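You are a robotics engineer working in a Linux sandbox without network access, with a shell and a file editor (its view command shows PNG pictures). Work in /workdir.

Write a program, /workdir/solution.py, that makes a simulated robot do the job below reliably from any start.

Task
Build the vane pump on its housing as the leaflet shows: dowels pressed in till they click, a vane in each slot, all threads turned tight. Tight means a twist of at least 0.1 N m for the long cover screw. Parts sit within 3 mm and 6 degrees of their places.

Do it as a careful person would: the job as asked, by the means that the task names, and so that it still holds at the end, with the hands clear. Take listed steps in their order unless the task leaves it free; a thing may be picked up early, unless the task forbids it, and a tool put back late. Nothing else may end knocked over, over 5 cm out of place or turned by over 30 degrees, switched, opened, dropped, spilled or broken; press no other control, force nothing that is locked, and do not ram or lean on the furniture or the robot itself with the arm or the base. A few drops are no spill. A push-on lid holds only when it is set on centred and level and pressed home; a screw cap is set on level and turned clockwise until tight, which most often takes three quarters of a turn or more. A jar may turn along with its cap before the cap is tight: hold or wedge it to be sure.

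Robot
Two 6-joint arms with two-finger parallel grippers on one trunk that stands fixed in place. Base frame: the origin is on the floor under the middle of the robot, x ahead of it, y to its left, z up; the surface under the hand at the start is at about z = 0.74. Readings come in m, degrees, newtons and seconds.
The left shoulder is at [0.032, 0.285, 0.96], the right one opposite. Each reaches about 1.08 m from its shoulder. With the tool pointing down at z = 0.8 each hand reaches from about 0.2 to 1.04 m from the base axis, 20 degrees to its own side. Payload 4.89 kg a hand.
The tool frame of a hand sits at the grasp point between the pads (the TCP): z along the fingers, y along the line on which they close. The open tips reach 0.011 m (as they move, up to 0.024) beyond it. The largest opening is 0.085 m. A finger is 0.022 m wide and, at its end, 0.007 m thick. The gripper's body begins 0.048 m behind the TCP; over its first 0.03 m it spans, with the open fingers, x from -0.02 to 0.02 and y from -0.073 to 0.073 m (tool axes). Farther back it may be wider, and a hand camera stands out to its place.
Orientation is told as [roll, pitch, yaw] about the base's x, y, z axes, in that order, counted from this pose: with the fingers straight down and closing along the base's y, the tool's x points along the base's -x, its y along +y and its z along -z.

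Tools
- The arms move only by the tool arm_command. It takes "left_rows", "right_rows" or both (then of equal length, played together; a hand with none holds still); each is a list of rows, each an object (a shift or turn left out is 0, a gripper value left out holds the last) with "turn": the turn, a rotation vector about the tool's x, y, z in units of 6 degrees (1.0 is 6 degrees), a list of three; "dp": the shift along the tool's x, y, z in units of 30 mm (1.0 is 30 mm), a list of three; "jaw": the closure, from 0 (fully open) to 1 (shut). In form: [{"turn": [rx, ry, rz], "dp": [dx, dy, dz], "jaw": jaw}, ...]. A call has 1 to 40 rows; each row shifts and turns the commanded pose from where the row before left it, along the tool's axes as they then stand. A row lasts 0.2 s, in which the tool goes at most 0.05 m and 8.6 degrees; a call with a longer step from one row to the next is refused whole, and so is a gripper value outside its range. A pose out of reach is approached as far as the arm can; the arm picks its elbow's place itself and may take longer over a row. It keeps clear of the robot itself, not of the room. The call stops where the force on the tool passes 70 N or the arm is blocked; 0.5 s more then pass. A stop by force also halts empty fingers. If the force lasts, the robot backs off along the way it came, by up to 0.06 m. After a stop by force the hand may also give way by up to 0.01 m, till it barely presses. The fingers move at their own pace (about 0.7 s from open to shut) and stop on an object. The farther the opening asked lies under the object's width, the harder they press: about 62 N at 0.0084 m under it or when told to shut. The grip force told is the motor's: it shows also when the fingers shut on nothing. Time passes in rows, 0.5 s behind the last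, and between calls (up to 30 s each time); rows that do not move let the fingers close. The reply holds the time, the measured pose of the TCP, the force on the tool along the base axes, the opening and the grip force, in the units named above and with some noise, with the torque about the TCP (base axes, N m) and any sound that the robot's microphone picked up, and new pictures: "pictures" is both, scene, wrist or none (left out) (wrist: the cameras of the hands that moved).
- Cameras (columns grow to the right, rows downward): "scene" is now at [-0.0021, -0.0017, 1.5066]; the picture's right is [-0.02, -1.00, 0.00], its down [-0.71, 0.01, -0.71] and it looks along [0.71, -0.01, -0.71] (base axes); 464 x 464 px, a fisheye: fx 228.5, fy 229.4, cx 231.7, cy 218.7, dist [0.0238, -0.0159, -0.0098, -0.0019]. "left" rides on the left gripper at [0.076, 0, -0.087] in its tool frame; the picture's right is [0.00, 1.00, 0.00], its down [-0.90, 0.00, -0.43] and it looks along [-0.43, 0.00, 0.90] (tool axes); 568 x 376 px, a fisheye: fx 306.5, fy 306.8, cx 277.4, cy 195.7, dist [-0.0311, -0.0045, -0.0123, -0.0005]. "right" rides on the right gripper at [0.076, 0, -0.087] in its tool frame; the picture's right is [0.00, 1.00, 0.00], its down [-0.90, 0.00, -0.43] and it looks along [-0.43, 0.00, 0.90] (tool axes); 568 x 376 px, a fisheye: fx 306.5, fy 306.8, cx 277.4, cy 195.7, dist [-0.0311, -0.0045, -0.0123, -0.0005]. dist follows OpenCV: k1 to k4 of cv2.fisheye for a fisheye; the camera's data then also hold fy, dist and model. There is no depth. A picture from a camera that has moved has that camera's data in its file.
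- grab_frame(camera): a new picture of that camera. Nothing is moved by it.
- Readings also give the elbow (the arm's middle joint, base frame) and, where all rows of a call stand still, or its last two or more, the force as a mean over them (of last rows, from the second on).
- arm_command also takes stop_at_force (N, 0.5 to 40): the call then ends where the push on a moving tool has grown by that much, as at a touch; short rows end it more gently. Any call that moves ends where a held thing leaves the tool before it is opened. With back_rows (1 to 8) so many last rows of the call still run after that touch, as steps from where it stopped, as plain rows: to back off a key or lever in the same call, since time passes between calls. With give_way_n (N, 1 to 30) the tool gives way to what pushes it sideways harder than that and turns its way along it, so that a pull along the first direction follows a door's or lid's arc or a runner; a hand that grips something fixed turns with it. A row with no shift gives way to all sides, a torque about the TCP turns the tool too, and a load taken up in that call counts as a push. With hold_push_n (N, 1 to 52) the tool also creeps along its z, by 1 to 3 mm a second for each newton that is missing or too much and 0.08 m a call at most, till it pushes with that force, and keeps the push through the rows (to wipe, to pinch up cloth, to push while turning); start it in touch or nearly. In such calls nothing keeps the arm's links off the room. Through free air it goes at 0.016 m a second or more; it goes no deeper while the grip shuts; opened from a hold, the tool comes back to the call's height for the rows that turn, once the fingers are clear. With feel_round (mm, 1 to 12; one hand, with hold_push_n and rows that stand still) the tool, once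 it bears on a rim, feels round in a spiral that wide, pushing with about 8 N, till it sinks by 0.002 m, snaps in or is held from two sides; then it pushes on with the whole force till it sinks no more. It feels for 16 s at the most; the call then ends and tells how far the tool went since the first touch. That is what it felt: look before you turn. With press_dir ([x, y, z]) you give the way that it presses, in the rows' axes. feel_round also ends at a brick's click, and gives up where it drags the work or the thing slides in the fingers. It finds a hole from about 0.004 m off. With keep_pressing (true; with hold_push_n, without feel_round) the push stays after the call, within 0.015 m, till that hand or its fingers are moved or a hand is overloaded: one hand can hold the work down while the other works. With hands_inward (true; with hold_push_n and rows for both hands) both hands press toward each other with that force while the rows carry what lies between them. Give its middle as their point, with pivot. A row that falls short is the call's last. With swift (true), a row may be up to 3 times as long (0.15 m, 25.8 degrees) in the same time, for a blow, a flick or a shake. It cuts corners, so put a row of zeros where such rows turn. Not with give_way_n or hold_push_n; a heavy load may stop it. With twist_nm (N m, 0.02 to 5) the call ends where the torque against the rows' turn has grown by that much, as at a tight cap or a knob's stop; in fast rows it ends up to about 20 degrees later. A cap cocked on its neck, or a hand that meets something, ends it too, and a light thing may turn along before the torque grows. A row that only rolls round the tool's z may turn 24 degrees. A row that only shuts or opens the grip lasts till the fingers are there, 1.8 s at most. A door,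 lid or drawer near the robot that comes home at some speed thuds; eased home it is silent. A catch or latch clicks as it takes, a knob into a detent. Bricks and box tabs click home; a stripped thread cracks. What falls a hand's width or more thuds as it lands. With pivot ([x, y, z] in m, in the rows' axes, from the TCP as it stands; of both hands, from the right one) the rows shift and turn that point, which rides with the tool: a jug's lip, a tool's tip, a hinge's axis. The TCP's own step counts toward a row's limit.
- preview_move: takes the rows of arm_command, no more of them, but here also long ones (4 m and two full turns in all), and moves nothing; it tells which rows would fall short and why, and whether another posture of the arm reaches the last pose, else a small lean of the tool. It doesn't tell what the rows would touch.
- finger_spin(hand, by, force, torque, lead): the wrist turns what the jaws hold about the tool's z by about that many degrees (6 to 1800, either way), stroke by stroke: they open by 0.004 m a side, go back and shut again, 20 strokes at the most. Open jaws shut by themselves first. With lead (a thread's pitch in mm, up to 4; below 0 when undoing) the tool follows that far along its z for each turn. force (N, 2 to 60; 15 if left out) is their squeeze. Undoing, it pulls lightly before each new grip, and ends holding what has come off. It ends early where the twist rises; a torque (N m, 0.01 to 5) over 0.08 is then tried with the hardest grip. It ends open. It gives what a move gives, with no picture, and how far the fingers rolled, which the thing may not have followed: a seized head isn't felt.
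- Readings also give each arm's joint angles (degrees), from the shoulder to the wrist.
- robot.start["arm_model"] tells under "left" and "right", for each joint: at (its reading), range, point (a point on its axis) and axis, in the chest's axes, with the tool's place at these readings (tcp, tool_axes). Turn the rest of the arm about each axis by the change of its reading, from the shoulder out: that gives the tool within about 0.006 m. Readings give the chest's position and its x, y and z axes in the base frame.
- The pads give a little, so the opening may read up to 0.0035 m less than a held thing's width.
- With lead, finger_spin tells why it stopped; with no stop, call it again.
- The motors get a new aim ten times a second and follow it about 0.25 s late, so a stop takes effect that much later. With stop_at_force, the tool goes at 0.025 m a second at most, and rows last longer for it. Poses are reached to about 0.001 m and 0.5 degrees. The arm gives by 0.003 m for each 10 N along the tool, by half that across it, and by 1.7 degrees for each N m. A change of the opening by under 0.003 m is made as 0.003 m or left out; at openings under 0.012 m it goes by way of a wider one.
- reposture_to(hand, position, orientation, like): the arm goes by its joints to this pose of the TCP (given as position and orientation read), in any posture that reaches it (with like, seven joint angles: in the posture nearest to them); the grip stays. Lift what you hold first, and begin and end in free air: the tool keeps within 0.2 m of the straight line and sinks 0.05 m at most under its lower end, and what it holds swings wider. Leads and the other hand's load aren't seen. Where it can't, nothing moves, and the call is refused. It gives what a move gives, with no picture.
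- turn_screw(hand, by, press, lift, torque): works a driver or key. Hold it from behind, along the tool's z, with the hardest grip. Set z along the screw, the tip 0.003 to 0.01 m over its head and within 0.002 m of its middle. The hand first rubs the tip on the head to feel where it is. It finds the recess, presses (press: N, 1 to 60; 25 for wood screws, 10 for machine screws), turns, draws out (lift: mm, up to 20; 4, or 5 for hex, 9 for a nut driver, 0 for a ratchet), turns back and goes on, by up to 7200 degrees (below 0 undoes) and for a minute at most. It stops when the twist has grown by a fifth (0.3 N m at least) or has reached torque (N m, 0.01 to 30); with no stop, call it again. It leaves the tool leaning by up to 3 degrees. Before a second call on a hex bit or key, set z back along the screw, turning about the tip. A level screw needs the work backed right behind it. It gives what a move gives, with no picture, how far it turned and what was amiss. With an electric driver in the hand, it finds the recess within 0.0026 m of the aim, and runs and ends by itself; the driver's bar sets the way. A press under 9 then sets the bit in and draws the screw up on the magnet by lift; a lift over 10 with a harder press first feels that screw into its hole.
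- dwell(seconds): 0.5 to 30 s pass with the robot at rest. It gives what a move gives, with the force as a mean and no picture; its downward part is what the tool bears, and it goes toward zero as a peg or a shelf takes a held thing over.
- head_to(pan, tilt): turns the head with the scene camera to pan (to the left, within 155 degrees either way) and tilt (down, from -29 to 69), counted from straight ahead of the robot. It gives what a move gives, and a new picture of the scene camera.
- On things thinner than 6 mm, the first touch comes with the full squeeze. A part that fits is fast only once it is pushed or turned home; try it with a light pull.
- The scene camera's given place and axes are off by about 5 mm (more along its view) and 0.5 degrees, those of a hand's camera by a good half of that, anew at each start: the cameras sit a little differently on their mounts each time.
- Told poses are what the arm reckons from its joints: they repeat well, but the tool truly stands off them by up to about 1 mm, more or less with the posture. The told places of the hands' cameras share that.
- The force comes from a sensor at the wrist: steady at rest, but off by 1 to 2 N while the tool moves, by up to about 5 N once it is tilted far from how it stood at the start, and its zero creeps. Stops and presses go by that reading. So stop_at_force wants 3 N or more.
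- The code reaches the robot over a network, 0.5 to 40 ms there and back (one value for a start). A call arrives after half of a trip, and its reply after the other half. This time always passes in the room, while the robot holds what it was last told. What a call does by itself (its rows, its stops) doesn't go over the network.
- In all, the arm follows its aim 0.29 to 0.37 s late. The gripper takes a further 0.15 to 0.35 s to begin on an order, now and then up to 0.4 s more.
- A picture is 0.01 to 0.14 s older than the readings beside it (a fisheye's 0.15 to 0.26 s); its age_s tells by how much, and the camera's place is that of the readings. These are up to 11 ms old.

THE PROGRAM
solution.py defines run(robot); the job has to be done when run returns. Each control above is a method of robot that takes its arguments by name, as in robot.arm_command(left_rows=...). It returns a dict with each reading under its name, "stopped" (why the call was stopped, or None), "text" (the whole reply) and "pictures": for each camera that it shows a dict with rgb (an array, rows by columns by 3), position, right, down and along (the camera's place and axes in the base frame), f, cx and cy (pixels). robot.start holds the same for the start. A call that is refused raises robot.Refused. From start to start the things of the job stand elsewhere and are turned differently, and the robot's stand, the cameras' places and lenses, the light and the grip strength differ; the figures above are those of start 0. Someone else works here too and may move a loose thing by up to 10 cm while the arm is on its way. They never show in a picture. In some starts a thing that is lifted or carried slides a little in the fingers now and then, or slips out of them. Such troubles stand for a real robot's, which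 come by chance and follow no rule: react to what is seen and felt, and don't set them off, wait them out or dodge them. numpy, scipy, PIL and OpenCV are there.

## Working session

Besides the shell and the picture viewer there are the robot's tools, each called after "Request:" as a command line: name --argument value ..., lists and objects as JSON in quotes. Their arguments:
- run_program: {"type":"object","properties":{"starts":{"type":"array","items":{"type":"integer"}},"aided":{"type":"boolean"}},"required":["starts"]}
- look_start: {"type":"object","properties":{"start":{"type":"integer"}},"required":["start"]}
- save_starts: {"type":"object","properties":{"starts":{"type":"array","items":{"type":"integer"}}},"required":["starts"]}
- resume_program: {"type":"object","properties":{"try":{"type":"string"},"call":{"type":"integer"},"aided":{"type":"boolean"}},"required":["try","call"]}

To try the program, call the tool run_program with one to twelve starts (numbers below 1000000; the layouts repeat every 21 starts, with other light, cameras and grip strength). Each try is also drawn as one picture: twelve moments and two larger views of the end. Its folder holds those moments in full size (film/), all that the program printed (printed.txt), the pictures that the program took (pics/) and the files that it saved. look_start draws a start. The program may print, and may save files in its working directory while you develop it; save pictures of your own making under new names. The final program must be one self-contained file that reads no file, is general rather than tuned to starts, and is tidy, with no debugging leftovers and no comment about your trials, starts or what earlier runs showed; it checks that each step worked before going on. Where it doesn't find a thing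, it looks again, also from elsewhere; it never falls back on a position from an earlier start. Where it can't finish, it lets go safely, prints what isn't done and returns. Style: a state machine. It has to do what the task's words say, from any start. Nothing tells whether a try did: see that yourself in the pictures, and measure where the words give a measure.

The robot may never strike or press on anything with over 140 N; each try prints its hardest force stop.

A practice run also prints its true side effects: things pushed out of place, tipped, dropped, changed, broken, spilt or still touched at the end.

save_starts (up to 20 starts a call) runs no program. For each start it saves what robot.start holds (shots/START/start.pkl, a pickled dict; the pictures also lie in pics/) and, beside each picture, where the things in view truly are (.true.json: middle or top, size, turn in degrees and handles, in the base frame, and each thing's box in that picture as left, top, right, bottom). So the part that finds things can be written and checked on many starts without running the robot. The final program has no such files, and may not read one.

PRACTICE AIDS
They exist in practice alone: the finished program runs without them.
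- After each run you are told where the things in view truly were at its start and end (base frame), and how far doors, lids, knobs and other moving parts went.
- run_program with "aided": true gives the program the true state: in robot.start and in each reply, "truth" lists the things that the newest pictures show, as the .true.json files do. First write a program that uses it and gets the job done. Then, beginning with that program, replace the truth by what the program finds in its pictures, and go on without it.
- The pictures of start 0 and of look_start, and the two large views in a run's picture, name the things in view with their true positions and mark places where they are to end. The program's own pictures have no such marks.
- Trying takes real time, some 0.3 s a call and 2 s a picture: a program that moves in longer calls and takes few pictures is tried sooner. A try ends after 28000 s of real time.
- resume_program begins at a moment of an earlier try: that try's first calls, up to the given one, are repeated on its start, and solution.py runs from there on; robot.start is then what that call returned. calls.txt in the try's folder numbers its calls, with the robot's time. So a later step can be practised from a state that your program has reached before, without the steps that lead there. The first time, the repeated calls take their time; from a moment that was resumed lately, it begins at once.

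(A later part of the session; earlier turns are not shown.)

```bash
cd /workdir && grep -n "VANE" src/b_shapes.py src/e_bench.py | cut -c1-220; sed -n '/^def as_toppled/,/^$/p;/^def lies_of/,/^$/p;/^def toppled/,/^$/p' src/b_shapes.py; cat tools/lib.py | head -60; ls dev tools
```

```text
src/b_shapes.py:171:VANE = Shape("vane", outline(12, 5, 20, 0.3, 1.0), [block(12, 5, 0, 20)], more=[cuboid(12, 5, 20, 0)],
src/b_shapes.py:176:VANE_RACK = Shape("vane rack", outline(116, 72, 11, 4.0), [block(116, 72, 0, 11)])
src/b_shapes.py:200:VANE_FLAT = Toppled(VANE, 90.0, 2.5, spin=90.0, period=180.0)
src/b_shapes.py:201:VANE_ON_EDGE = Toppled(VANE, 90.0, 6.0, period=180.0)
src/b_shapes.py:203:           VANE_FLAT, VANE_ON_EDGE, *(Toppled(layer, 90.0, 45.8, spin=end) for layer in LAYERS for end in (0, 180)))
src/e_bench.py:8:RACKS = (DOWEL_RACK, VANE_RACK, SCREW_RACK)
src/e_bench.py:11:    VANE_RACK: (VANE, [pose(x, y, 4, 90) for y in (20, -20) for x in (40, 0, -40)]),
def as_toppled(shape, m, spin=0.0):
    """The toppled shape and the level pose that describe a thing of that pose, whatever its slant."""
    yaw, pitch, roll = Rotation.from_matrix((m @ pose(yaw=-spin))[:3, :3]).as_euler("ZYX", degrees=True)
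    x, y, z = carry(m, (0, 0, shape.height / 2))
    return Toppled(shape, pitch, z - TABLE, spin=spin, roll=roll), pose(x, y, TABLE, yaw)

def lies_of(shape):
    """All the ways in which that kind of thing can rest, the more upright first."""
    return [shape.upright] + [other for other in TOPPLED if other.upright is shape.upright]
import glob,pickle,time,sys
trace=lambda *a,**k: None
_src=''.join(open(f).read() for f in sorted(glob.glob('/workdir/src/[a-y]_*.py')))
exec(compile(_src,'lib','exec'),globals())
CAM_IN_TOOL=np.eye(4); CAM_IN_TOOL[:3,:3]=np.array([[0,1,0],[-.9043,0,-.427],[-.427,0,.9043]]).T; CAM_IN_TOOL[:3,3]=76,0,-87
def loadview(f,mount=None,opening=85.2):
    r=pickle.load(open(f,'rb')); p=list(r['pictures'].values())[0]
    v=View(p,told_place(p),np.zeros(6) if mount is None else mount,[])
    v.tool=v.told@inverse(CAM_IN_TOOL); v.screens=[b.at(v.tool) for b in fingers(opening,2.0)]
    v.truth=r.get('truth'); return v
def overlay(v,items,S=2,crop=None,flip=True):
    im=cv2.resize(v.rgb.clip(0,255).astype(np.uint8)[:,:,::-1],None,fx=S,fy=S,interpolation=cv2.INTER_CUBIC)
    allq=[]
    for shape,m in items:
        P=carry(m,shape.seen_from(carry(inverse(m),v.frame[:3,3]))[:,:3]); ok=v.sees(P,[c.at(m) for c in shape.cores]); q=v.pixels(P); allq.append(q)
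        for p,o in zip(q,ok):
            if np.abs(p).max()<2000: cv2.circle(im,tuple(np.round(((p+.5)*S-.5)*16).astype(int)),13,(0,0,255) if o else (255,0,255),-1,cv2.LINE_AA,4)
    if crop:
        c=np.vstack(allq).mean(0)*S; w,h=crop
        x0=int(np.clip(c[0]-w/2,0,im.shape[1]-w)); y0=int(np.clip(c[1]-h/2,0,im.shape[0]-h)); im=im[y0:y0+h,x0:x0+w]
    return im[::-1,::-1].copy() if flip else im
def tile(ims,cols,out):
    ims=list(ims)
    while len(ims)%cols: ims.append(ims[0]*0)
    cv2.imwrite(out,np.vstack([np.hstack(ims[i:i+cols]) for i in range(0,len(ims),cols)]))
def show(m): return '(%.1f %.1f %.1f y%.1f l%.1f)'%(*m[:3,3],yaw_of(m),lean_of(m))

def loadjob(f):
    G=globals(); SH={v.name+('%.0f/%.0f'%(v.tilt,v.height) if v.tilt else ''):v for v in G.values() if isinstance(v,Shape)}
    class U(pickle.Unpickler):
        def persistent_load(s,p): return {"S":lambda:SH.get(p[1:],STAND),"R":lambda:None,"C":lambda:G[p[1:]],"D":lambda:None}[p[0]]()
    j=Job.__new__(Job); j.__dict__.update(U(open(f,'rb')).load()); return j
dev:
base.py
hooks.py
o.py
p.py
p0.py
p2.py
p3.py
probe.py
s1.py
s2.py
stop.py
x0.py
x1.py
x10.py
x11.py
x12.py
x13.py
x2.py
x3.py
x4.py
x5.py
x6.py
x7.py
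x8.py
x9.py
y1.py
y2.py

tools:
ba1.py
ba2.py
cam.py
cands.pkl
dbg.py
e1.py
ed.py
edge.py
kin.py
lib.py
lies.py
mont.py
o2.py
pc.py
sd.sh
st.sh
t1.py
t10.py
t11.py
t12.py
t13.py
t14.py
t15.py
t2.py
t20.py
t21.py
t22.py
t23.py
t24.py
t25.py
t26.py
t27.py
t28.py
t29.py
t3.py
t30.py
t31.py
t32.py
t33.py
t34.py
t4.py
t40.py
t41.py
t42.py
t43.py
t44.py
t45.py
t46.py
t5.py
t50.py
t51.py
t52.py
t53.py
t54.py
t55.py
t56.py
t57.py
t6.py
t60.py
t61.py
t62.py
t62o.py
t63.py
t64.py
t65.py
t66.py
t67.py
t7.py
t70.py
t71.py
t72.py
t73.py
t74.py
t75.py
t76.py
t77.py
t8.py
t9.py
truth.py
vw.py
```

```bash
cd /workdir && python - <<'E'
import cv2,numpy as np
n=[968,970,972,974,976,978,986,988,990,992,994,997]
ims=[]
for i in n:
    im=cv2.imread(f'runs/076_start92/pics/{i}_right.png'); im=cv2.resize(im,None,fx=.75,fy=.75); cv2.putText(im,str(i),(5,20),0,.6,(0,255,255),2); ims.append(im)
cv2.imwrite('view/a.png',np.vstack([np.hstack(ims[i:i+3]) for i in range(0,12,3)]))
E
sed -n 330,425p src/g_handling.py; sed -n 135,215p src/b_shapes.py; cat dev/hooks.py | head -80
```

```text
        thing.grip, arm.held = None, None
        self.bench.shift(thing, m)
        arm.grip(arm.opening + widen)
        arm.move(raised(arm.aim, max(thing.shape.height - thing.hold.floor + 15, 45)), stride=15.0)

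    def set_down(self, arm, goal):
        """Stands the held thing on the bench."""
        thing = arm.held
        self.travel(arm, raised(goal, 60) @ thing.grip)
        arm.feel((0, 0, -65), force=5.0, stride=2.5)
        if self.over(arm, goal) > 7.0:
            arm.move(raised(goal, 60) @ thing.grip, stride=15.0)
            self.bench.rule_out(goal, thing.shape.radius)
            raise Setback(f"something lies where the {thing.shape.name} was to go")
        thing.host = None
        self.release(arm, goal, max(thing.hold.spare, 11.0))

    def shed(self, arm):
        """Lets go, low over a free place, of a thing that sits askew in the fingers, and wipes them off it."""
        thing = arm.held
        opening = min(2 * thing.shape.radius + 24, FULL_OPENING)
        for spot in self.handy_spots(thing, thing.shape):
            low = aimed(arm.upright_at(spot), spot[:3, 3], (0, 0, tip_reach(opening) + 1.5))
            wipe = shifted(low, 30 * low[:3, 0])
            if self.bench.allows(arm, [raised(low, 90), low, wipe], opening):
                self.travel(arm, raised(low, 90))
                arm.feel((0, 0, -90))
                thing.pose, arm.held = spot, None
                thing.stray()
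                arm.grip(opening)
                arm.feel(low[:3, 3] - raised(arm.aim, 0.5)[:3, 3], force=4.0)
                arm.move(shifted(arm.aim, 30 * low[:3, 0]), raised(wipe, 70), stride=8.0)
                return

    def handy_spots(self, thing, shape, keep_free=None):
        """Free places on the bench in easy reach for the thing to rest as that shape, the best first."""
        candidates = [pose(x, y, TABLE, yaw) for x, y, yaw
                      in itertools.product(range(660, 880, 20), range(-420, 421, 20), range(0, 180, 30))
                      if keep_free is None or apart(pose(x, y), keep_free) > 110 + shape.radius]
        spots = self.bench.spots(shape, candidates, [thing])
        spots.sort(key=lambda spot: apart(spot[1], thing.pose) / 10 - min(spot[0], 40 if shape.radius > 30 else 70))
        arms = [arm for arm in self.arms if arm.held is thing] or self.arms
        handy = (m for _, m in spots if min(arm.stretch_to(m) for arm in arms) < LONGEST_STRETCH - 30)
        return [alike for m in itertools.islice(handy, 12) for alike in (m, m @ pose(yaw=180))]

    def put_back(self, arm):
        """Puts the held thing back into its rack, or stands it on the bench."""
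        thing = arm.held
        if thing.host:
            goals = turned_alike(thing.shape, thing.host.pose @ thing.seat)
        else:
            goals = self.handy_spots(thing, thing.shape)
        goal = self.best_goal(arm, thing, thing.grip, thing.hold.width, goals)
        if goal is None:
            raise Setback(f"there is no place to put the {thing.shape.name}")
        if thing.host is None:
            return self.set_down(arm, goal)
        thing.seat = inverse(thing.host.pose) @ goal
        self.travel(arm, raised(goal, self.lift_of(thing)) @ thing.grip)
        view = self.look(arm)
        self.check_grip(arm, view)
        if view.frame[2, 2] < -0.7:  # the camera looks down on the rack
            with contextlib.suppress(Setback):
                self.locate(arm, thing.host, view)
        goal = thing.host.pose @ thing.seat
        self.lower(arm, goal, self.depth_of(thing), 0.0, 6.0)
        self.release(arm, goal, max(thing.hold.spare, 11.0))

    def draw_near(self, thing, keep_free=None):
        """Brings a thing that is hard to grip where it lies, or in the way, to a better place."""
        hold = HOLDS[thing.shape]
        plan = self.plan(thing, self.handy_spots(thing, thing.shape, keep_free), hold, hold.grips())
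        if plan:
            self.take(thing, plan)
            self.set_down(plan.arm, plan.goal)
        elif keep_free is not None or not self.make_room(thing):
            self.drag(thing)

    def make_room(self, thing):
        """Moves a loose neighbour that crowds the thing out of the fingers' way. False if there is none."""
        def gap(other):
            return min(box.distance(thing.pose[:3, 3]) for box in other.boxes()) - thing.shape.radius

        loose = [other for other in self.bench.things
                 if other.shape in LOOSE[1:] and other is not thing and other.host is None and other.stands]
        for other in sorted(loose, key=gap):
            if gap(other) < 25 and other.pose[2, 3] > thing.pose[2, 3] - 3:
                self.draw_near(other, keep_free=thing.pose)
                return True
        return False

    def pulls(self, arm, thing):
        """The shifts that take the thing to a free place without crowding it more on the way, the best first."""
        normal = (thing.pose @ thing.shape.lie)[:3, 2]
        downhill = np.sign(normal[2]) * normal * (1, 1, 0)
        pulls = [np.array([x, y, 0.0]) for x in range(-120, 61, 10) for y in range(-100, 101, 10) if np.hypot(x, y) > 15]
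def turned_alike(shape, m):
    """All the poses in which the shape looks the same."""
    return [m @ pose(yaw=yaw) for yaw in np.arange(0, 360, shape.period or 15.0)]


def rounded_core(bottom, top):
    return [block(91, 36, bottom, top - 0.3), block(83, 49, bottom, top - 0.3), block(70, 57, bottom, top - 0.3)]


def round_solid(radius, bottom, top):
    return [block(2 * radius, 1.16 * radius, bottom, top).at(pose(yaw=yaw)) for yaw in (0, 60, 120)]


def round_core(radius, bottom, top):
    return [block(1.8 * radius, 0.8 * radius, bottom, top - 0.3).at(pose(yaw=yaw)) for yaw in (0, 45, 90, 135)]


FLANGE = [outline(124, 80, 7, 8.0, 4.0)] + [arc(x, y, 7, 3.15) for x in (-54, 54) for y in (-32, 32)]
HOUSING = Shape("housing", np.vstack([face(34, 3.15, 2.95, 92, 58), ports(34), arc(0, 0, 34, 12.25)]),
                [block(124, 80, 0, 7), block(92, 58, 0, 34), block(131, 26, 7, 33)], more=FLANGE,
                cores=rounded_core(7, 34) + [block(131, 24, 8, 31)])
PLAIN_FACE = face(0, 4.3, 3.4)
PLATE_FACE = np.vstack([PLAIN_FACE, ports(0), arc(0, 0, 0, 6.45)])
RING_FACE = np.vstack([PLAIN_FACE, arc(0, 0, 0, 26.1, radius_y=21.65)])
PLATE = Shape("port plate", edges_at(pose(z=8), PLATE_FACE), [block(92, 58, 0, 8)], underside=PLATE_FACE)
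RING = Shape("cam ring", edges_at(pose(z=20), RING_FACE), [block(92, 58, 0, 20)], underside=RING_FACE)
COVER = Shape("cover", edges_at(pose(z=10), PLAIN_FACE), [block(92, 58, 0, 10), block(30, 30, 0, 24)],
              more=[arc(0, 0, 24, 14.0)], cores=round_core(14, 10, 24),
              underside=np.vstack([PLAIN_FACE, arc(0, 0, 0, 6.3)]))
LAYERS = (PLATE, RING, COVER)
SLABS = (HOUSING, *LAYERS)  # when they fall, they may come to rest at any slant
ROTOR = Shape("rotor", rotor_face(38.7), [block(42, 42, 19, 38.7)] + round_solid(6, 0, 51), period=60.0,
              more=[arc(0, 0, 51, 4.83)], cores=round_core(6, 38.7, 50))
SEAL = Shape("lip seal", np.vstack([arc(0, 0, 8, r, spacing=2.0) for r in (7.0, 10.3)]), [block(24, 24, 0, 8)], period=0.0)
DOWEL = Shape("dowel", arc(0, 0, 46, 2.7, spacing=1.0), round_solid(4, 0, 46), period=0.0,
              rods=[Rod(4.0, 10.0, 44.7, foot=True), Rod(3.0, 0.5, 5.0, foot=True)])
VANE = Shape("vane", outline(12, 5, 20, 0.3, 1.0), [block(12, 5, 0, 20)], more=[cuboid(12, 5, 20, 0)],
             cores=[block(11.6, 4.6, 0.2, 19.8)])
SCREW = Shape("screw", arc(0, 0, 48, 5.25, spacing=1.0), [block(11, 11, 45, 49), block(6, 6, 0, 49)], period=0.0,
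              rods=[Rod(2.7, 0.5, 42.0, foot=True)], cores=round_core(4.5, 45, 47.5))
DOWEL_RACK = Shape("dowel rack", outline(124, 48, 23, 4.0), [block(124, 48, 0, 23)])
VANE_RACK = Shape("vane rack", outline(116, 72, 11, 4.0), [block(116, 72, 0, 11)])
SCREW_RACK = Shape("screw rack", outline(73, 28.5, 32, 4.5), [block(73, 29, 0, 32)])
STAND = Shape("driver's stand", np.vstack([outline(105, 70, 70, 1.0), arc(0, 0, 70, 5.0)]), [block(105, 70, 0, 70)],
              more=[outline(105, 70, 0, 1.0, 6.0)], cores=[block(104, 69, 0.5, 69.5)])
CROSS = [line((1.5, y, 220), (5.25, y, 220), 1.0) for y in (-1.4, 1.4)] + [line((5.25, -1.4, 220), (5.25, 1.4, 220), 1.4)]
LABEL = ([line((-20.6, y, 127), (-20.6, y, 189), 4.0) for y in (-13, 13)]
         + [line((-20.6, -13, z), (-20.6, 13, z)) for z in (125.5, 190.5)])
DRIVER = Shape("driver", all_round(np.vstack(CROSS), 4),
               [block(42, 42, 86, 220), block(16, 60, 94, 110), block(16, 16, 64, 86), block(6, 6, 0, 64)], period=360.0,
               more=LABEL, rods=[Rod(3.0, 8.0, 40.0)], cores=[block(40, 40, 116, 217)])

ROTOR_RODS = (Rod(6.0, 0.6, 19.0, foot=True), Rod(20.8, 19.0, 38.7, True, True), Rod(6.0, 38.7, 50.4, crown=True))
SCREW_RODS = (Rod(2.7, 0.3, 45.0, foot=True), Rod(5.25, 45.0, 48.5, True, True))
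DOWEL_RODS = (Rod(2.9, 0.4, 9.5, foot=True), Rod(3.8, 11.0, 42.0), Rod(2.7, 45.0, 45.5, crown=True))
SEAL_RODS = (Rod(12.0, 0.0, 8.0, True, True),)
ROTOR_TIPPED = Toppled(ROTOR, 51.0, 20.2, ROTOR_RODS)
ROTOR_ON_RIM = Toppled(ROTOR, 90.0, 20.7, ROTOR_RODS)
ROTOR_OVER = Toppled(ROTOR, 141.4, 23.3, ROTOR_RODS)
SEAL_ON_RIM = Toppled(SEAL, 90.0, 12.0, SEAL_RODS)
SEAL_OVER = Toppled(SEAL, 180.0, 4.0, SEAL_RODS, period=0.0)
DOWEL_LYING = Toppled(DOWEL, 90.0, 4.0, DOWEL_RODS)
DOWEL_LEANING = Toppled(DOWEL, 36.0, 16.0, DOWEL_RODS)  # with its stub caught in the mouth of a hole
SCREW_LYING = Toppled(SCREW, 86.8, 4.1, SCREW_RODS)
SCREW_OVER = Toppled(SCREW, 180.0, 24.5, SCREW_RODS, period=0.0)
VANE_FLAT = Toppled(VANE, 90.0, 2.5, spin=90.0, period=180.0)
VANE_ON_EDGE = Toppled(VANE, 90.0, 6.0, period=180.0)
TOPPLED = (ROTOR_TIPPED, ROTOR_ON_RIM, ROTOR_OVER, SEAL_ON_RIM, SEAL_OVER, DOWEL_LYING, SCREW_LYING, SCREW_OVER,
           VANE_FLAT, VANE_ON_EDGE, *(Toppled(layer, 90.0, 45.8, spin=end) for layer in LAYERS for end in (0, 180)))


def as_toppled(shape, m, spin=0.0):
    """The toppled shape and the level pose that describe a thing of that pose, whatever its slant."""
    yaw, pitch, roll = Rotation.from_matrix((m @ pose(yaw=-spin))[:3, :3]).as_euler("ZYX", degrees=True)
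    x, y, z = carry(m, (0, 0, shape.height / 2))
    return Toppled(shape, pitch, z - TABLE, spin=spin, roll=roll), pose(x, y, TABLE, yaw)


def lies_of(shape):
    """All the ways in which that kind of thing can rest, the more upright first."""
    return [shape.upright] + [other for other in TOPPLED if other.upright is shape.upright]


# ---- development hooks
import pickle as _pickle, base64 as _b64, zlib as _zlib, traceback as _tb, time as _time
_S = {"calls": 0, "time": 0.0, "fits": [], "truth": None}
def show(m): return '(%.1f %.1f %.1f y%.1f l%.1f)' % (*m[:3, 3], yaw_of(m), lean_of(m))
_LOG = open("log.txt", "w", buffering=1)
def trace(text): _LOG.write("%4d #%-3d %s\n" % (_S["calls"], len(_S["fits"]) - 1, text))
class _Robot:
    def __init__(s, r): s._r = r; s.start = r.start; s.Refused = r.Refused
    def __getattr__(s, n):
        f = getattr(s._r, n)
        def g(**k):
            _S["calls"] += 1
            if _S["calls"] - _S.get("first", 0) > _S.get("most", 1100): raise RuntimeError("dev guard: too many calls")
            r = f(**k)
            _S["time"] = r.get("time", _S["time"])
            if r.get("truth"): _S["truth"] = r["truth"]
            extra = [l for l in r["text"].split("\n") if n != "grab_frame" and not l.startswith(("time", "left_", "right_", "chest", "head", "stopped", "Stopped")) and l.strip() and "joints allow" not in l and "stops so far" not in l]
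            st = r.get("stopped")
            if st and "changed by as much as was asked" in st: st = None
            extra = [l for l in extra if l != r.get("stopped")]
            if st or extra: trace("      [%s] %s %s" % (n, str(st)[:250], " | ".join(extra)[:400]))
            return r
        return g
_view_init = View.__init__
def _vi(self, *a): _view_init(self, *a); self.call = _S["calls"]
View.__init__ = _vi
_fit = fit
def _shape_data(sh): return dict(name=sh.name, face=sh.face, more=sh.more, period=sh.period, rods=[vars(r) for r in sh.rods], solids=[(b.frame, b.half) for b in sh.solids], cores=[(b.frame, b.half) for b in sh.cores])
def fit(views, shape, guess, *a, **k):
    k.update(zip(("play", "reaches", "boxes"), a))
    vs = [dict(call=v.call, told=v.told.copy(), mount=v.mount.copy(), screens=[(b.frame, b.half) for b in v.screens]) for v in views]
    r = _fit(views, shape, guess, **k)
    if shape.tilt or len(_S["fits"]) > 1500: return r
    if "boxes" in k: k = dict(k, boxes=[(b.frame, b.half) for b in k["boxes"]])
    _S["fits"].append(dict(call=_S["calls"], views=vs, shape=_shape_data(shape), guess=guess.copy(), k=k, pose=r.pose.copy(), support=r.support, seen=r.seen))
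    return r
def _sn(v): return v.name + ("%.0f/%.0f" % (v.tilt, v.height) if v.tilt else "")
_SHAPES = {_sn(v): v for v in list(globals().values()) if isinstance(v, Shape)}
class _P(_pickle.Pickler):
    def persistent_id(s, o):
        if isinstance(o, Shape) and _SHAPES.get(_sn(o)) is o: return "S" + _sn(o)
        if isinstance(o, _Robot): return "R"
        if isinstance(o, type) and o.__name__ in globals() and globals()[o.__name__] is o and o.__module__ == __name__: return "C" + o.__name__
        if isinstance(o, dict) and "text" in o and "stopped" in o: return "D"
_NAMES = {"housing": "vane pump housing", "lip seal": "lip seal", "port plate": "bronze port plate", "cam ring": "cam ring", "rotor": "slotted rotor", "cover": "vane pump cover", "vane": "carbon vane", "dowel": "stepped dowel", "screw": "long cover screw", "driver": "electric cross screwdriver"}
_look = Workplace.look
def _lk(self, arm):
    v = _look(self, arm)
    T = _S["truth"]
    if T:
        for th in self.bench.things:
            if th.strayed or th.shape.name not in _NAMES or (th.host is not None and th.host.grip is not None): continue
            c = carry(th.pose, (0, 0, 153 if th.shape is DRIVER else th.shape.height / 2))
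            ts = [t for t in T if t["name"] == _NAMES[th.shape.name]]
            if not ts: continue
            t = min(ts, key=lambda t: size(1000 * np.array(t["centre"]) - c)); d = 1000 * np.array(t["centre"]) - c
            many = th.shape in (VANE, DOWEL, SCREW)
            if th is arm.held:
                if size(d) > 2.2 or t["tilt"] > (3 if th.shape is VANE else 2): trace(f"   ?? HELD {th.shape.name} off(tool) {np.round(arm.at[:3, :3].T @ d, 1)} tilt {t['tilt']} dyaw {wrapped(t['yaw'] - yaw_of(th.pose), th.shape.period or 1):.0f}")
            elif (size(d) > 8 and not many) or t["tilt"] > 3:
                key = (id(th), tuple(t["centre"]))
                if key not in _S: _S[key] = 1; trace(f"   ?? MOVED {th.shape.name} by {np.round(d)} at {t['centre']} yaw {t['yaw']} tilt {t['tilt']}")
    return v
Workplace.look = _lk
def snapshot(job, state):
    if state == "choose": return
    if state not in ("take_stock", "calibrate"): job.overview = []
    trace("== %s  t=%.0f cpu=%.0f" % (state, _S["time"], _time.process_time()))
    with open("snap_%04d_%s.pkl" % (_S["calls"], state), "wb") as f: _P(f).dump(job.__dict__)
def run(robot):
    robot = _Robot(robot)
    job = Job.__new__(Job)
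    try:
        if RESUME:
            import io
            class U(_pickle.Unpickler):
                def persistent_load(s, p): return {"S": lambda: _SHAPES[p[1:]], "R": lambda: robot, "C": lambda: globals()[p[1:]], "D": lambda: robot.start}[p[0]]()
            try: job.__init__(robot)
```

View /workdir/view/a.png

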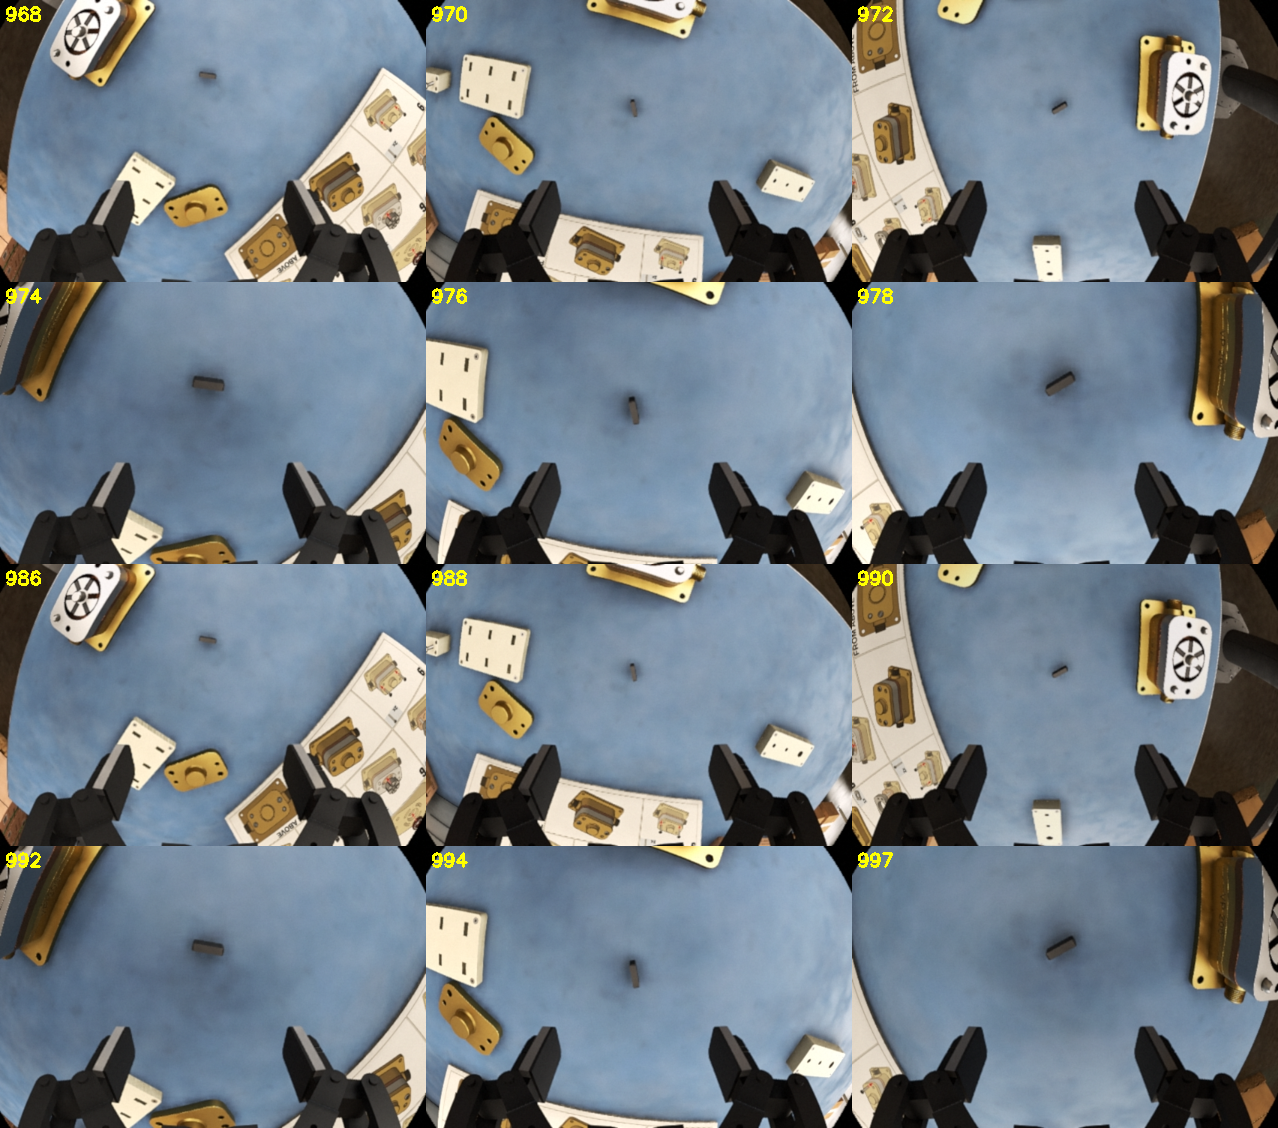

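```bash
cd /workdir && ls -d runs/*_start{8,29,50,71} 2>/dev/null | tail -5; ls runs/*_start71/snap*vane* 2>/dev/null | tail -3; cat src/e_bench.py | sed -n 14,188p; sed -n 80,120p dev/hooks.py
```

```text
runs/054_start8
runs/055_start8
runs/061_start50
runs/066_start50
runs/068_start71
runs/068_start71/snap_0305_set_vane.pkl
runs/068_start71/snap_0329_set_vane.pkl
runs/068_start71/snap_0352_set_vane.pkl
}


@dataclass(eq=False)
class Thing:
    shape: Shape
    pose: np.ndarray
    host: "Thing" = None  # the rack or the housing that it belongs in now, if any
    seat: np.ndarray = None  # its pose in the host's frame
    hold: "Hold" = None  # how it was last taken
    grip: np.ndarray = None  # the tool's pose in its frame, while it is held
    girth: float = 0.0  # the opening that was read when it was gripped
    fast: bool = False  # pressed home or turned tight
    strayed: bool = False  # it is not known where or how it lies
    misses: int = 0  # how often in a row it was not where it was thought to be
    searches: int = 0  # how often it has been searched for since it was last moved
    drags: int = 0  # how often it has been dragged since it was last held
    balked: tuple = ()  # the tool's poses in which the hand was held up, at it or with it, since it was last gripped

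    @property
    def stands(self):
        return self.grip is None and not self.strayed and (self.host is None or self.host.stands)

    def boxes(self):
        return [box.at(self.pose) for box in self.shape.solids]

    def balks(self, tool):
        """How often the hand was held up in about that orientation."""
        return sum(size(step_between(other, tool)[3:]) < 25 for other in self.balked)

    def stray(self):
        self.grip, self.host, self.strayed, self.misses = None, None, True, 0

    def missed(self, how):
        """The setback for not meeting the thing where it was thought to be. The second time it counts as strayed."""
        self.misses += 1
        if (self.misses > 1 or self.shape.tilt) and self.shape not in (HOUSING, *STOCK):
            self.stray()
        return Setback(f"the {self.shape.name} {how}")

    def take_as(self, shape):
        """Describes the held thing by another of its lies."""
        change = self.shape.lie @ inverse(shape.lie)
        self.shape, self.pose, self.grip = shape, self.pose @ change, inverse(change) @ self.grip


class Bench:
    """What is known to stand on the bench, and how far a hand keeps off it."""
    CELL = 5.0

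    def __init__(self):
        self.things = []
        self.grid = plan_grid((450.0, 1350.0), (-800.0, 800.0), TABLE, self.CELL)
        self.room = np.full(self.grid.shape[:2], 1000.0)  # the distance to the nearest unknown thing
        self.top = np.ones(self.grid.shape[:2])  # the distance to the nearest place that is not bench top

    def all(self, shape):
        return [thing for thing in self.things if thing.shape is shape]

    def one(self, shape):
        return next(iter(self.all(shape)), None)

    def riders(self, thing):
        return [other for other in self.things if other.host is thing and other.grip is None]

    def displaced(self, shape, m):
        """The loose things that can no longer be where they were, if the shape has that pose."""
        boxes = [box.at(m) for box in shape.solids]
        return [thing for thing in self.things if thing.stands and thing.host is None and thing.shape in LOOSE[1:]
                and any(box.distance(own.lattice(6.0)).min() < -3 for box in boxes for own in thing.boxes())]

    def vacancies(self, shape):
        """The rack that holds that kind of thing, if any, and its free seats."""
        for rack in self.things:
            kind, seats = STOCK.get(rack.shape, (None, []))
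            if kind is shape:
                return rack, [seat for seat in seats if all(apart(seat, rider.seat) > 5 for rider in self.riders(rack))]
        return None, []

    def shift(self, thing, m):
        """Notes a standing thing's new pose; what stands in it goes along."""
        thing.pose, thing.strayed = m, False
        for rider in self.riders(thing):
            rider.pose = m @ rider.seat

    def boxes(self, ignore=()):
        return [box for thing in self.things if thing.stands and thing not in ignore for box in thing.boxes()]

    def chart(self, groups):
        """Marks as taken whatever is neither the top's own colour nor a known thing."""
        known = [box.grown(9) for box in self.boxes()]
        bare, other, hidden = (np.zeros(self.grid.shape[:2], bool) for _ in range(3))
        for views in groups:
            colour = top_colour(views)
            for view in views:
                image, seen = view.plan(self.grid)
                behind = np.any([box.hides(view.frame[:3, 3], self.grid) for box in known], 0)
                bare |= seen & ~behind & is_top(image, colour)
                other |= seen & ~behind & ~is_top(image, colour)
                hidden |= seen & behind
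        top = (bare | hidden & ~other).astype(np.uint8)
        top = cv2.morphologyEx(cv2.morphologyEx(top, cv2.MORPH_OPEN, np.ones((3, 3))), cv2.MORPH_CLOSE, np.ones((4, 4)))
        _, labels, stats, _ = cv2.connectedComponentsWithStats(top)
        top = (labels == 1 + stats[1:, cv2.CC_STAT_AREA].argmax()).astype(np.uint8)
        if any(thing.strayed for thing in self.things):  # it shows as a small hole in the top
            _, labels, stats, _ = cv2.connectedComponentsWithStats(1 - top)
            top[stats[labels, cv2.CC_STAT_AREA] < 300] = 1
        between_sides = (np.cumsum(top, 1) > 0) & (np.cumsum(top[:, ::-1], 1)[:, ::-1] > 0)
        far = self.grid[..., 0] > 1000
        taken = (top == 0) & (np.cumsum(top, 0) > 12) & (between_sides | far)
        taken = cv2.morphologyEx(taken.astype(np.uint8), cv2.MORPH_OPEN, np.ones((4, 4)))
        self.room = self.CELL * cv2.distanceTransform(1 - taken, cv2.DIST_L2, 5)
        self.top = self.CELL * cv2.distanceTransform(top, cv2.DIST_L2, 5)

    def rule_out(self, m, radius):
        """Nothing is to be put down round that place till the next chart."""
        self.top = np.minimum(self.top, np.linalg.norm(self.grid[..., :2] - m[:2, 3], axis=-1) - radius)

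    def cells(self, points):
        index = np.round((points[..., :2] - self.grid[0, 0, :2]) / self.CELL).astype(int)
        return tuple(np.clip(index[..., i], 0, self.room.shape[i] - 1) for i in (0, 1))

    def room_round(self, shape, ignore=()):
        """A function that tells, for a pose of the shape, how much free top lies round each point of its footprint."""
        boxes = self.boxes([*ignore, *(rider for thing in ignore for rider in self.riders(thing))])
        room = np.min([self.top] + [box.distance(self.grid + (0, 0, box.frame[2, 3] - TABLE)) for box in boxes], 0)
        points = np.unique(np.vstack([box.lattice(12.0) for box in shape.solids]).round() * (1, 1, 0), axis=0)
        return lambda m: room[self.cells(carry(m, points))]

    def spots(self, shape, candidates, ignore=()):
        """Those of the poses in which the shape would stand free on the top, each with the room round it."""
        room_round = self.room_round(shape, ignore)
        spots = [(float(room_round(m).min()), m) for m in candidates]
        return [spot for spot in spots if spot[0] > 8]

    def clearance(self, balls, ignore=(), floor=TABLE):
        centres, radii = balls[:, :3] + (0, 0, 1.2), balls[:, 3]  # fingertips may skim what a thing lies on
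        unknown = np.hypot(self.room[self.cells(centres)], np.maximum(centres[:, 2] - TALLEST, 0))
        gaps = [unknown - 5, centres[:, 2] - floor] + [box.distance(centres) for box in self.boxes(ignore)]
        return float((np.min(gaps, 0) - radii).min())

    def allows(self, arm, way, opening, ignore=(), margin=0.0, load=(), floor=TABLE):
        """Whether the arm can take all these poses without touching anything; `load` are more balls on the tool."""
        hand = np.vstack([hand_balls(opening), *load])
        balls = []
        for tool in way:
            posture = arm.posture(tool)
            if not posture.possible:
                return False
            balls += [posture.balls, np.c_[carry(tool, hand[:, :3]), hand[:, 3]]]
        return not balls or self.clearance(np.vstack(balls), ignore, floor) > margin + 10 * (not arm.calibrated)

    def route(self, arm, goal, opening):
        """The stops of a clear way to the pose, or None."""
        start, load = arm.aim, []
        if arm.held:
            points = np.vstack([box.at(inverse(arm.held.grip)).lattice(12.0) for box in arm.held.shape.solids])
            load = [np.c_[points, np.zeros(len(points))]]

        def over(m, height, draw_in):
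            toward = np.array([60.0, 420.0 * arm.side, m[2, 3]]) - m[:3, 3]
            return shifted(m, draw_in * toward / size(toward) + (0, 0, max(height - m[2, 3], 0)))

        routes = [[goal]] + [[over(start, height, a), over(goal, height, b), goal]
                             for a, b in ((0, 0), (0, 60), (60, 0), (60, 60), (150, 150))
                             for height in (TABLE + 130, TABLE + 190, TABLE + 270, TABLE + 340)]
        for stops in routes:
            way = [m for a, b in zip([start] + stops, stops) for m in arm.between(a, b, 12.0, 6.0)]
            inner = [m for m in way if min(size(m[:3, 3] - end[:3, 3]) for end in (start, goal)) > 30]
            middle = [m for m in way if min(apart(m, end) for end in (start, goal)) > 90]
            if (self.allows(arm, way, opening, margin=-1.0, load=load)
                    and self.allows(arm, inner, opening, margin=10.0, load=load)
                    and self.allows(arm, middle, opening, load=load, floor=TABLE + 58)):
                return [b for a, b in zip([start] + stops, stops) if b is goal or size(step_between(a, b)) > 1]
        return None
            try: job.__init__(robot)
            except KeyError: pass
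            job.__dict__.update(U(io.BytesIO(_zlib.decompress(_b64.b64decode(RESUME[2])))).load())
            _S["calls"] = _S["first"] = RESUME[0]
            job.run(RESUME[1])
        else:
            job.__init__(robot); job.run()
    except Exception as e: trace(_tb.format_exc()); print("EXC", repr(e))
    finally: _pickle.dump(_S["fits"], open("fits.pkl", "wb"))

_release = Workplace.release
def _rl(self, arm, m, widen):
    if _S["truth"]: self.look(arm)
    return _release(self, arm, m, widen)
Workplace.release = _rl

_seen = []
_alook = Arm.look
def _al(self):
    v = _alook(self); _seen[:] = (_S["truth"] or []) + _seen[:60]; return v
Arm.look = _al
def _truths(kind, pool=None):
    return [(np.round(1000 * np.array(t["centre"])).astype(int).tolist(), t["yaw"], t["tilt"]) for t in (pool or _S["truth"] or []) if t["name"] == _NAMES[kind.name]]
_found = Job.found
def _fd(self, thing, shape, m):
    r = _found(self, thing, shape, m)
    c = carry(m @ thing.shape.lie, (0, 0, thing.shape.upright.height / 2))
    ts = sorted(_truths(thing.shape.upright), key=lambda t: size(np.array(t[0]) - c))
    trace(f"   FOUND {thing.shape.name} {thing.shape.tilt} {np.round(c, 1)} yaw {yaw_of(m):.0f} host {thing.host and thing.host.shape.name} truth {ts[:1]}")
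    return r
Job.found = _fd
_likely = likely_lies
def likely_lies(views, kind, xs, ys, bench):
    r = _likely(views, kind, xs, ys, bench); boxes = bench.boxes()
    _S["n"] = _S.get("n", 0) + 1
    d = dict(kind=kind.name, xs=xs, ys=ys, boxes=[(b.frame, b.half) for b in boxes], truth=_truths(kind),
             views=[dict(told=v.told, mount=v.mount, screens=[(b.frame, b.half) for b in v.screens]) for v in views])
    _pickle.dump(d, open("lies_%02d.pkl" % _S["n"], "wb"))
    trace(f"      lies {_S['n']}: " + "; ".join(f"{s.tilt:.0f} ({m.pose[0,3]:.0f} {m.pose[1,3]:.0f} {m.pose[2,3]:.0f} y{yaw_of(m.pose):.0f}) {m.support:.2f}" for m, s in r[:3])
          + f" truth {[t for t in d['truth'] if t[2] > 3 or kind not in (VANE, DOWEL, SCREW)]}")
    return r
```

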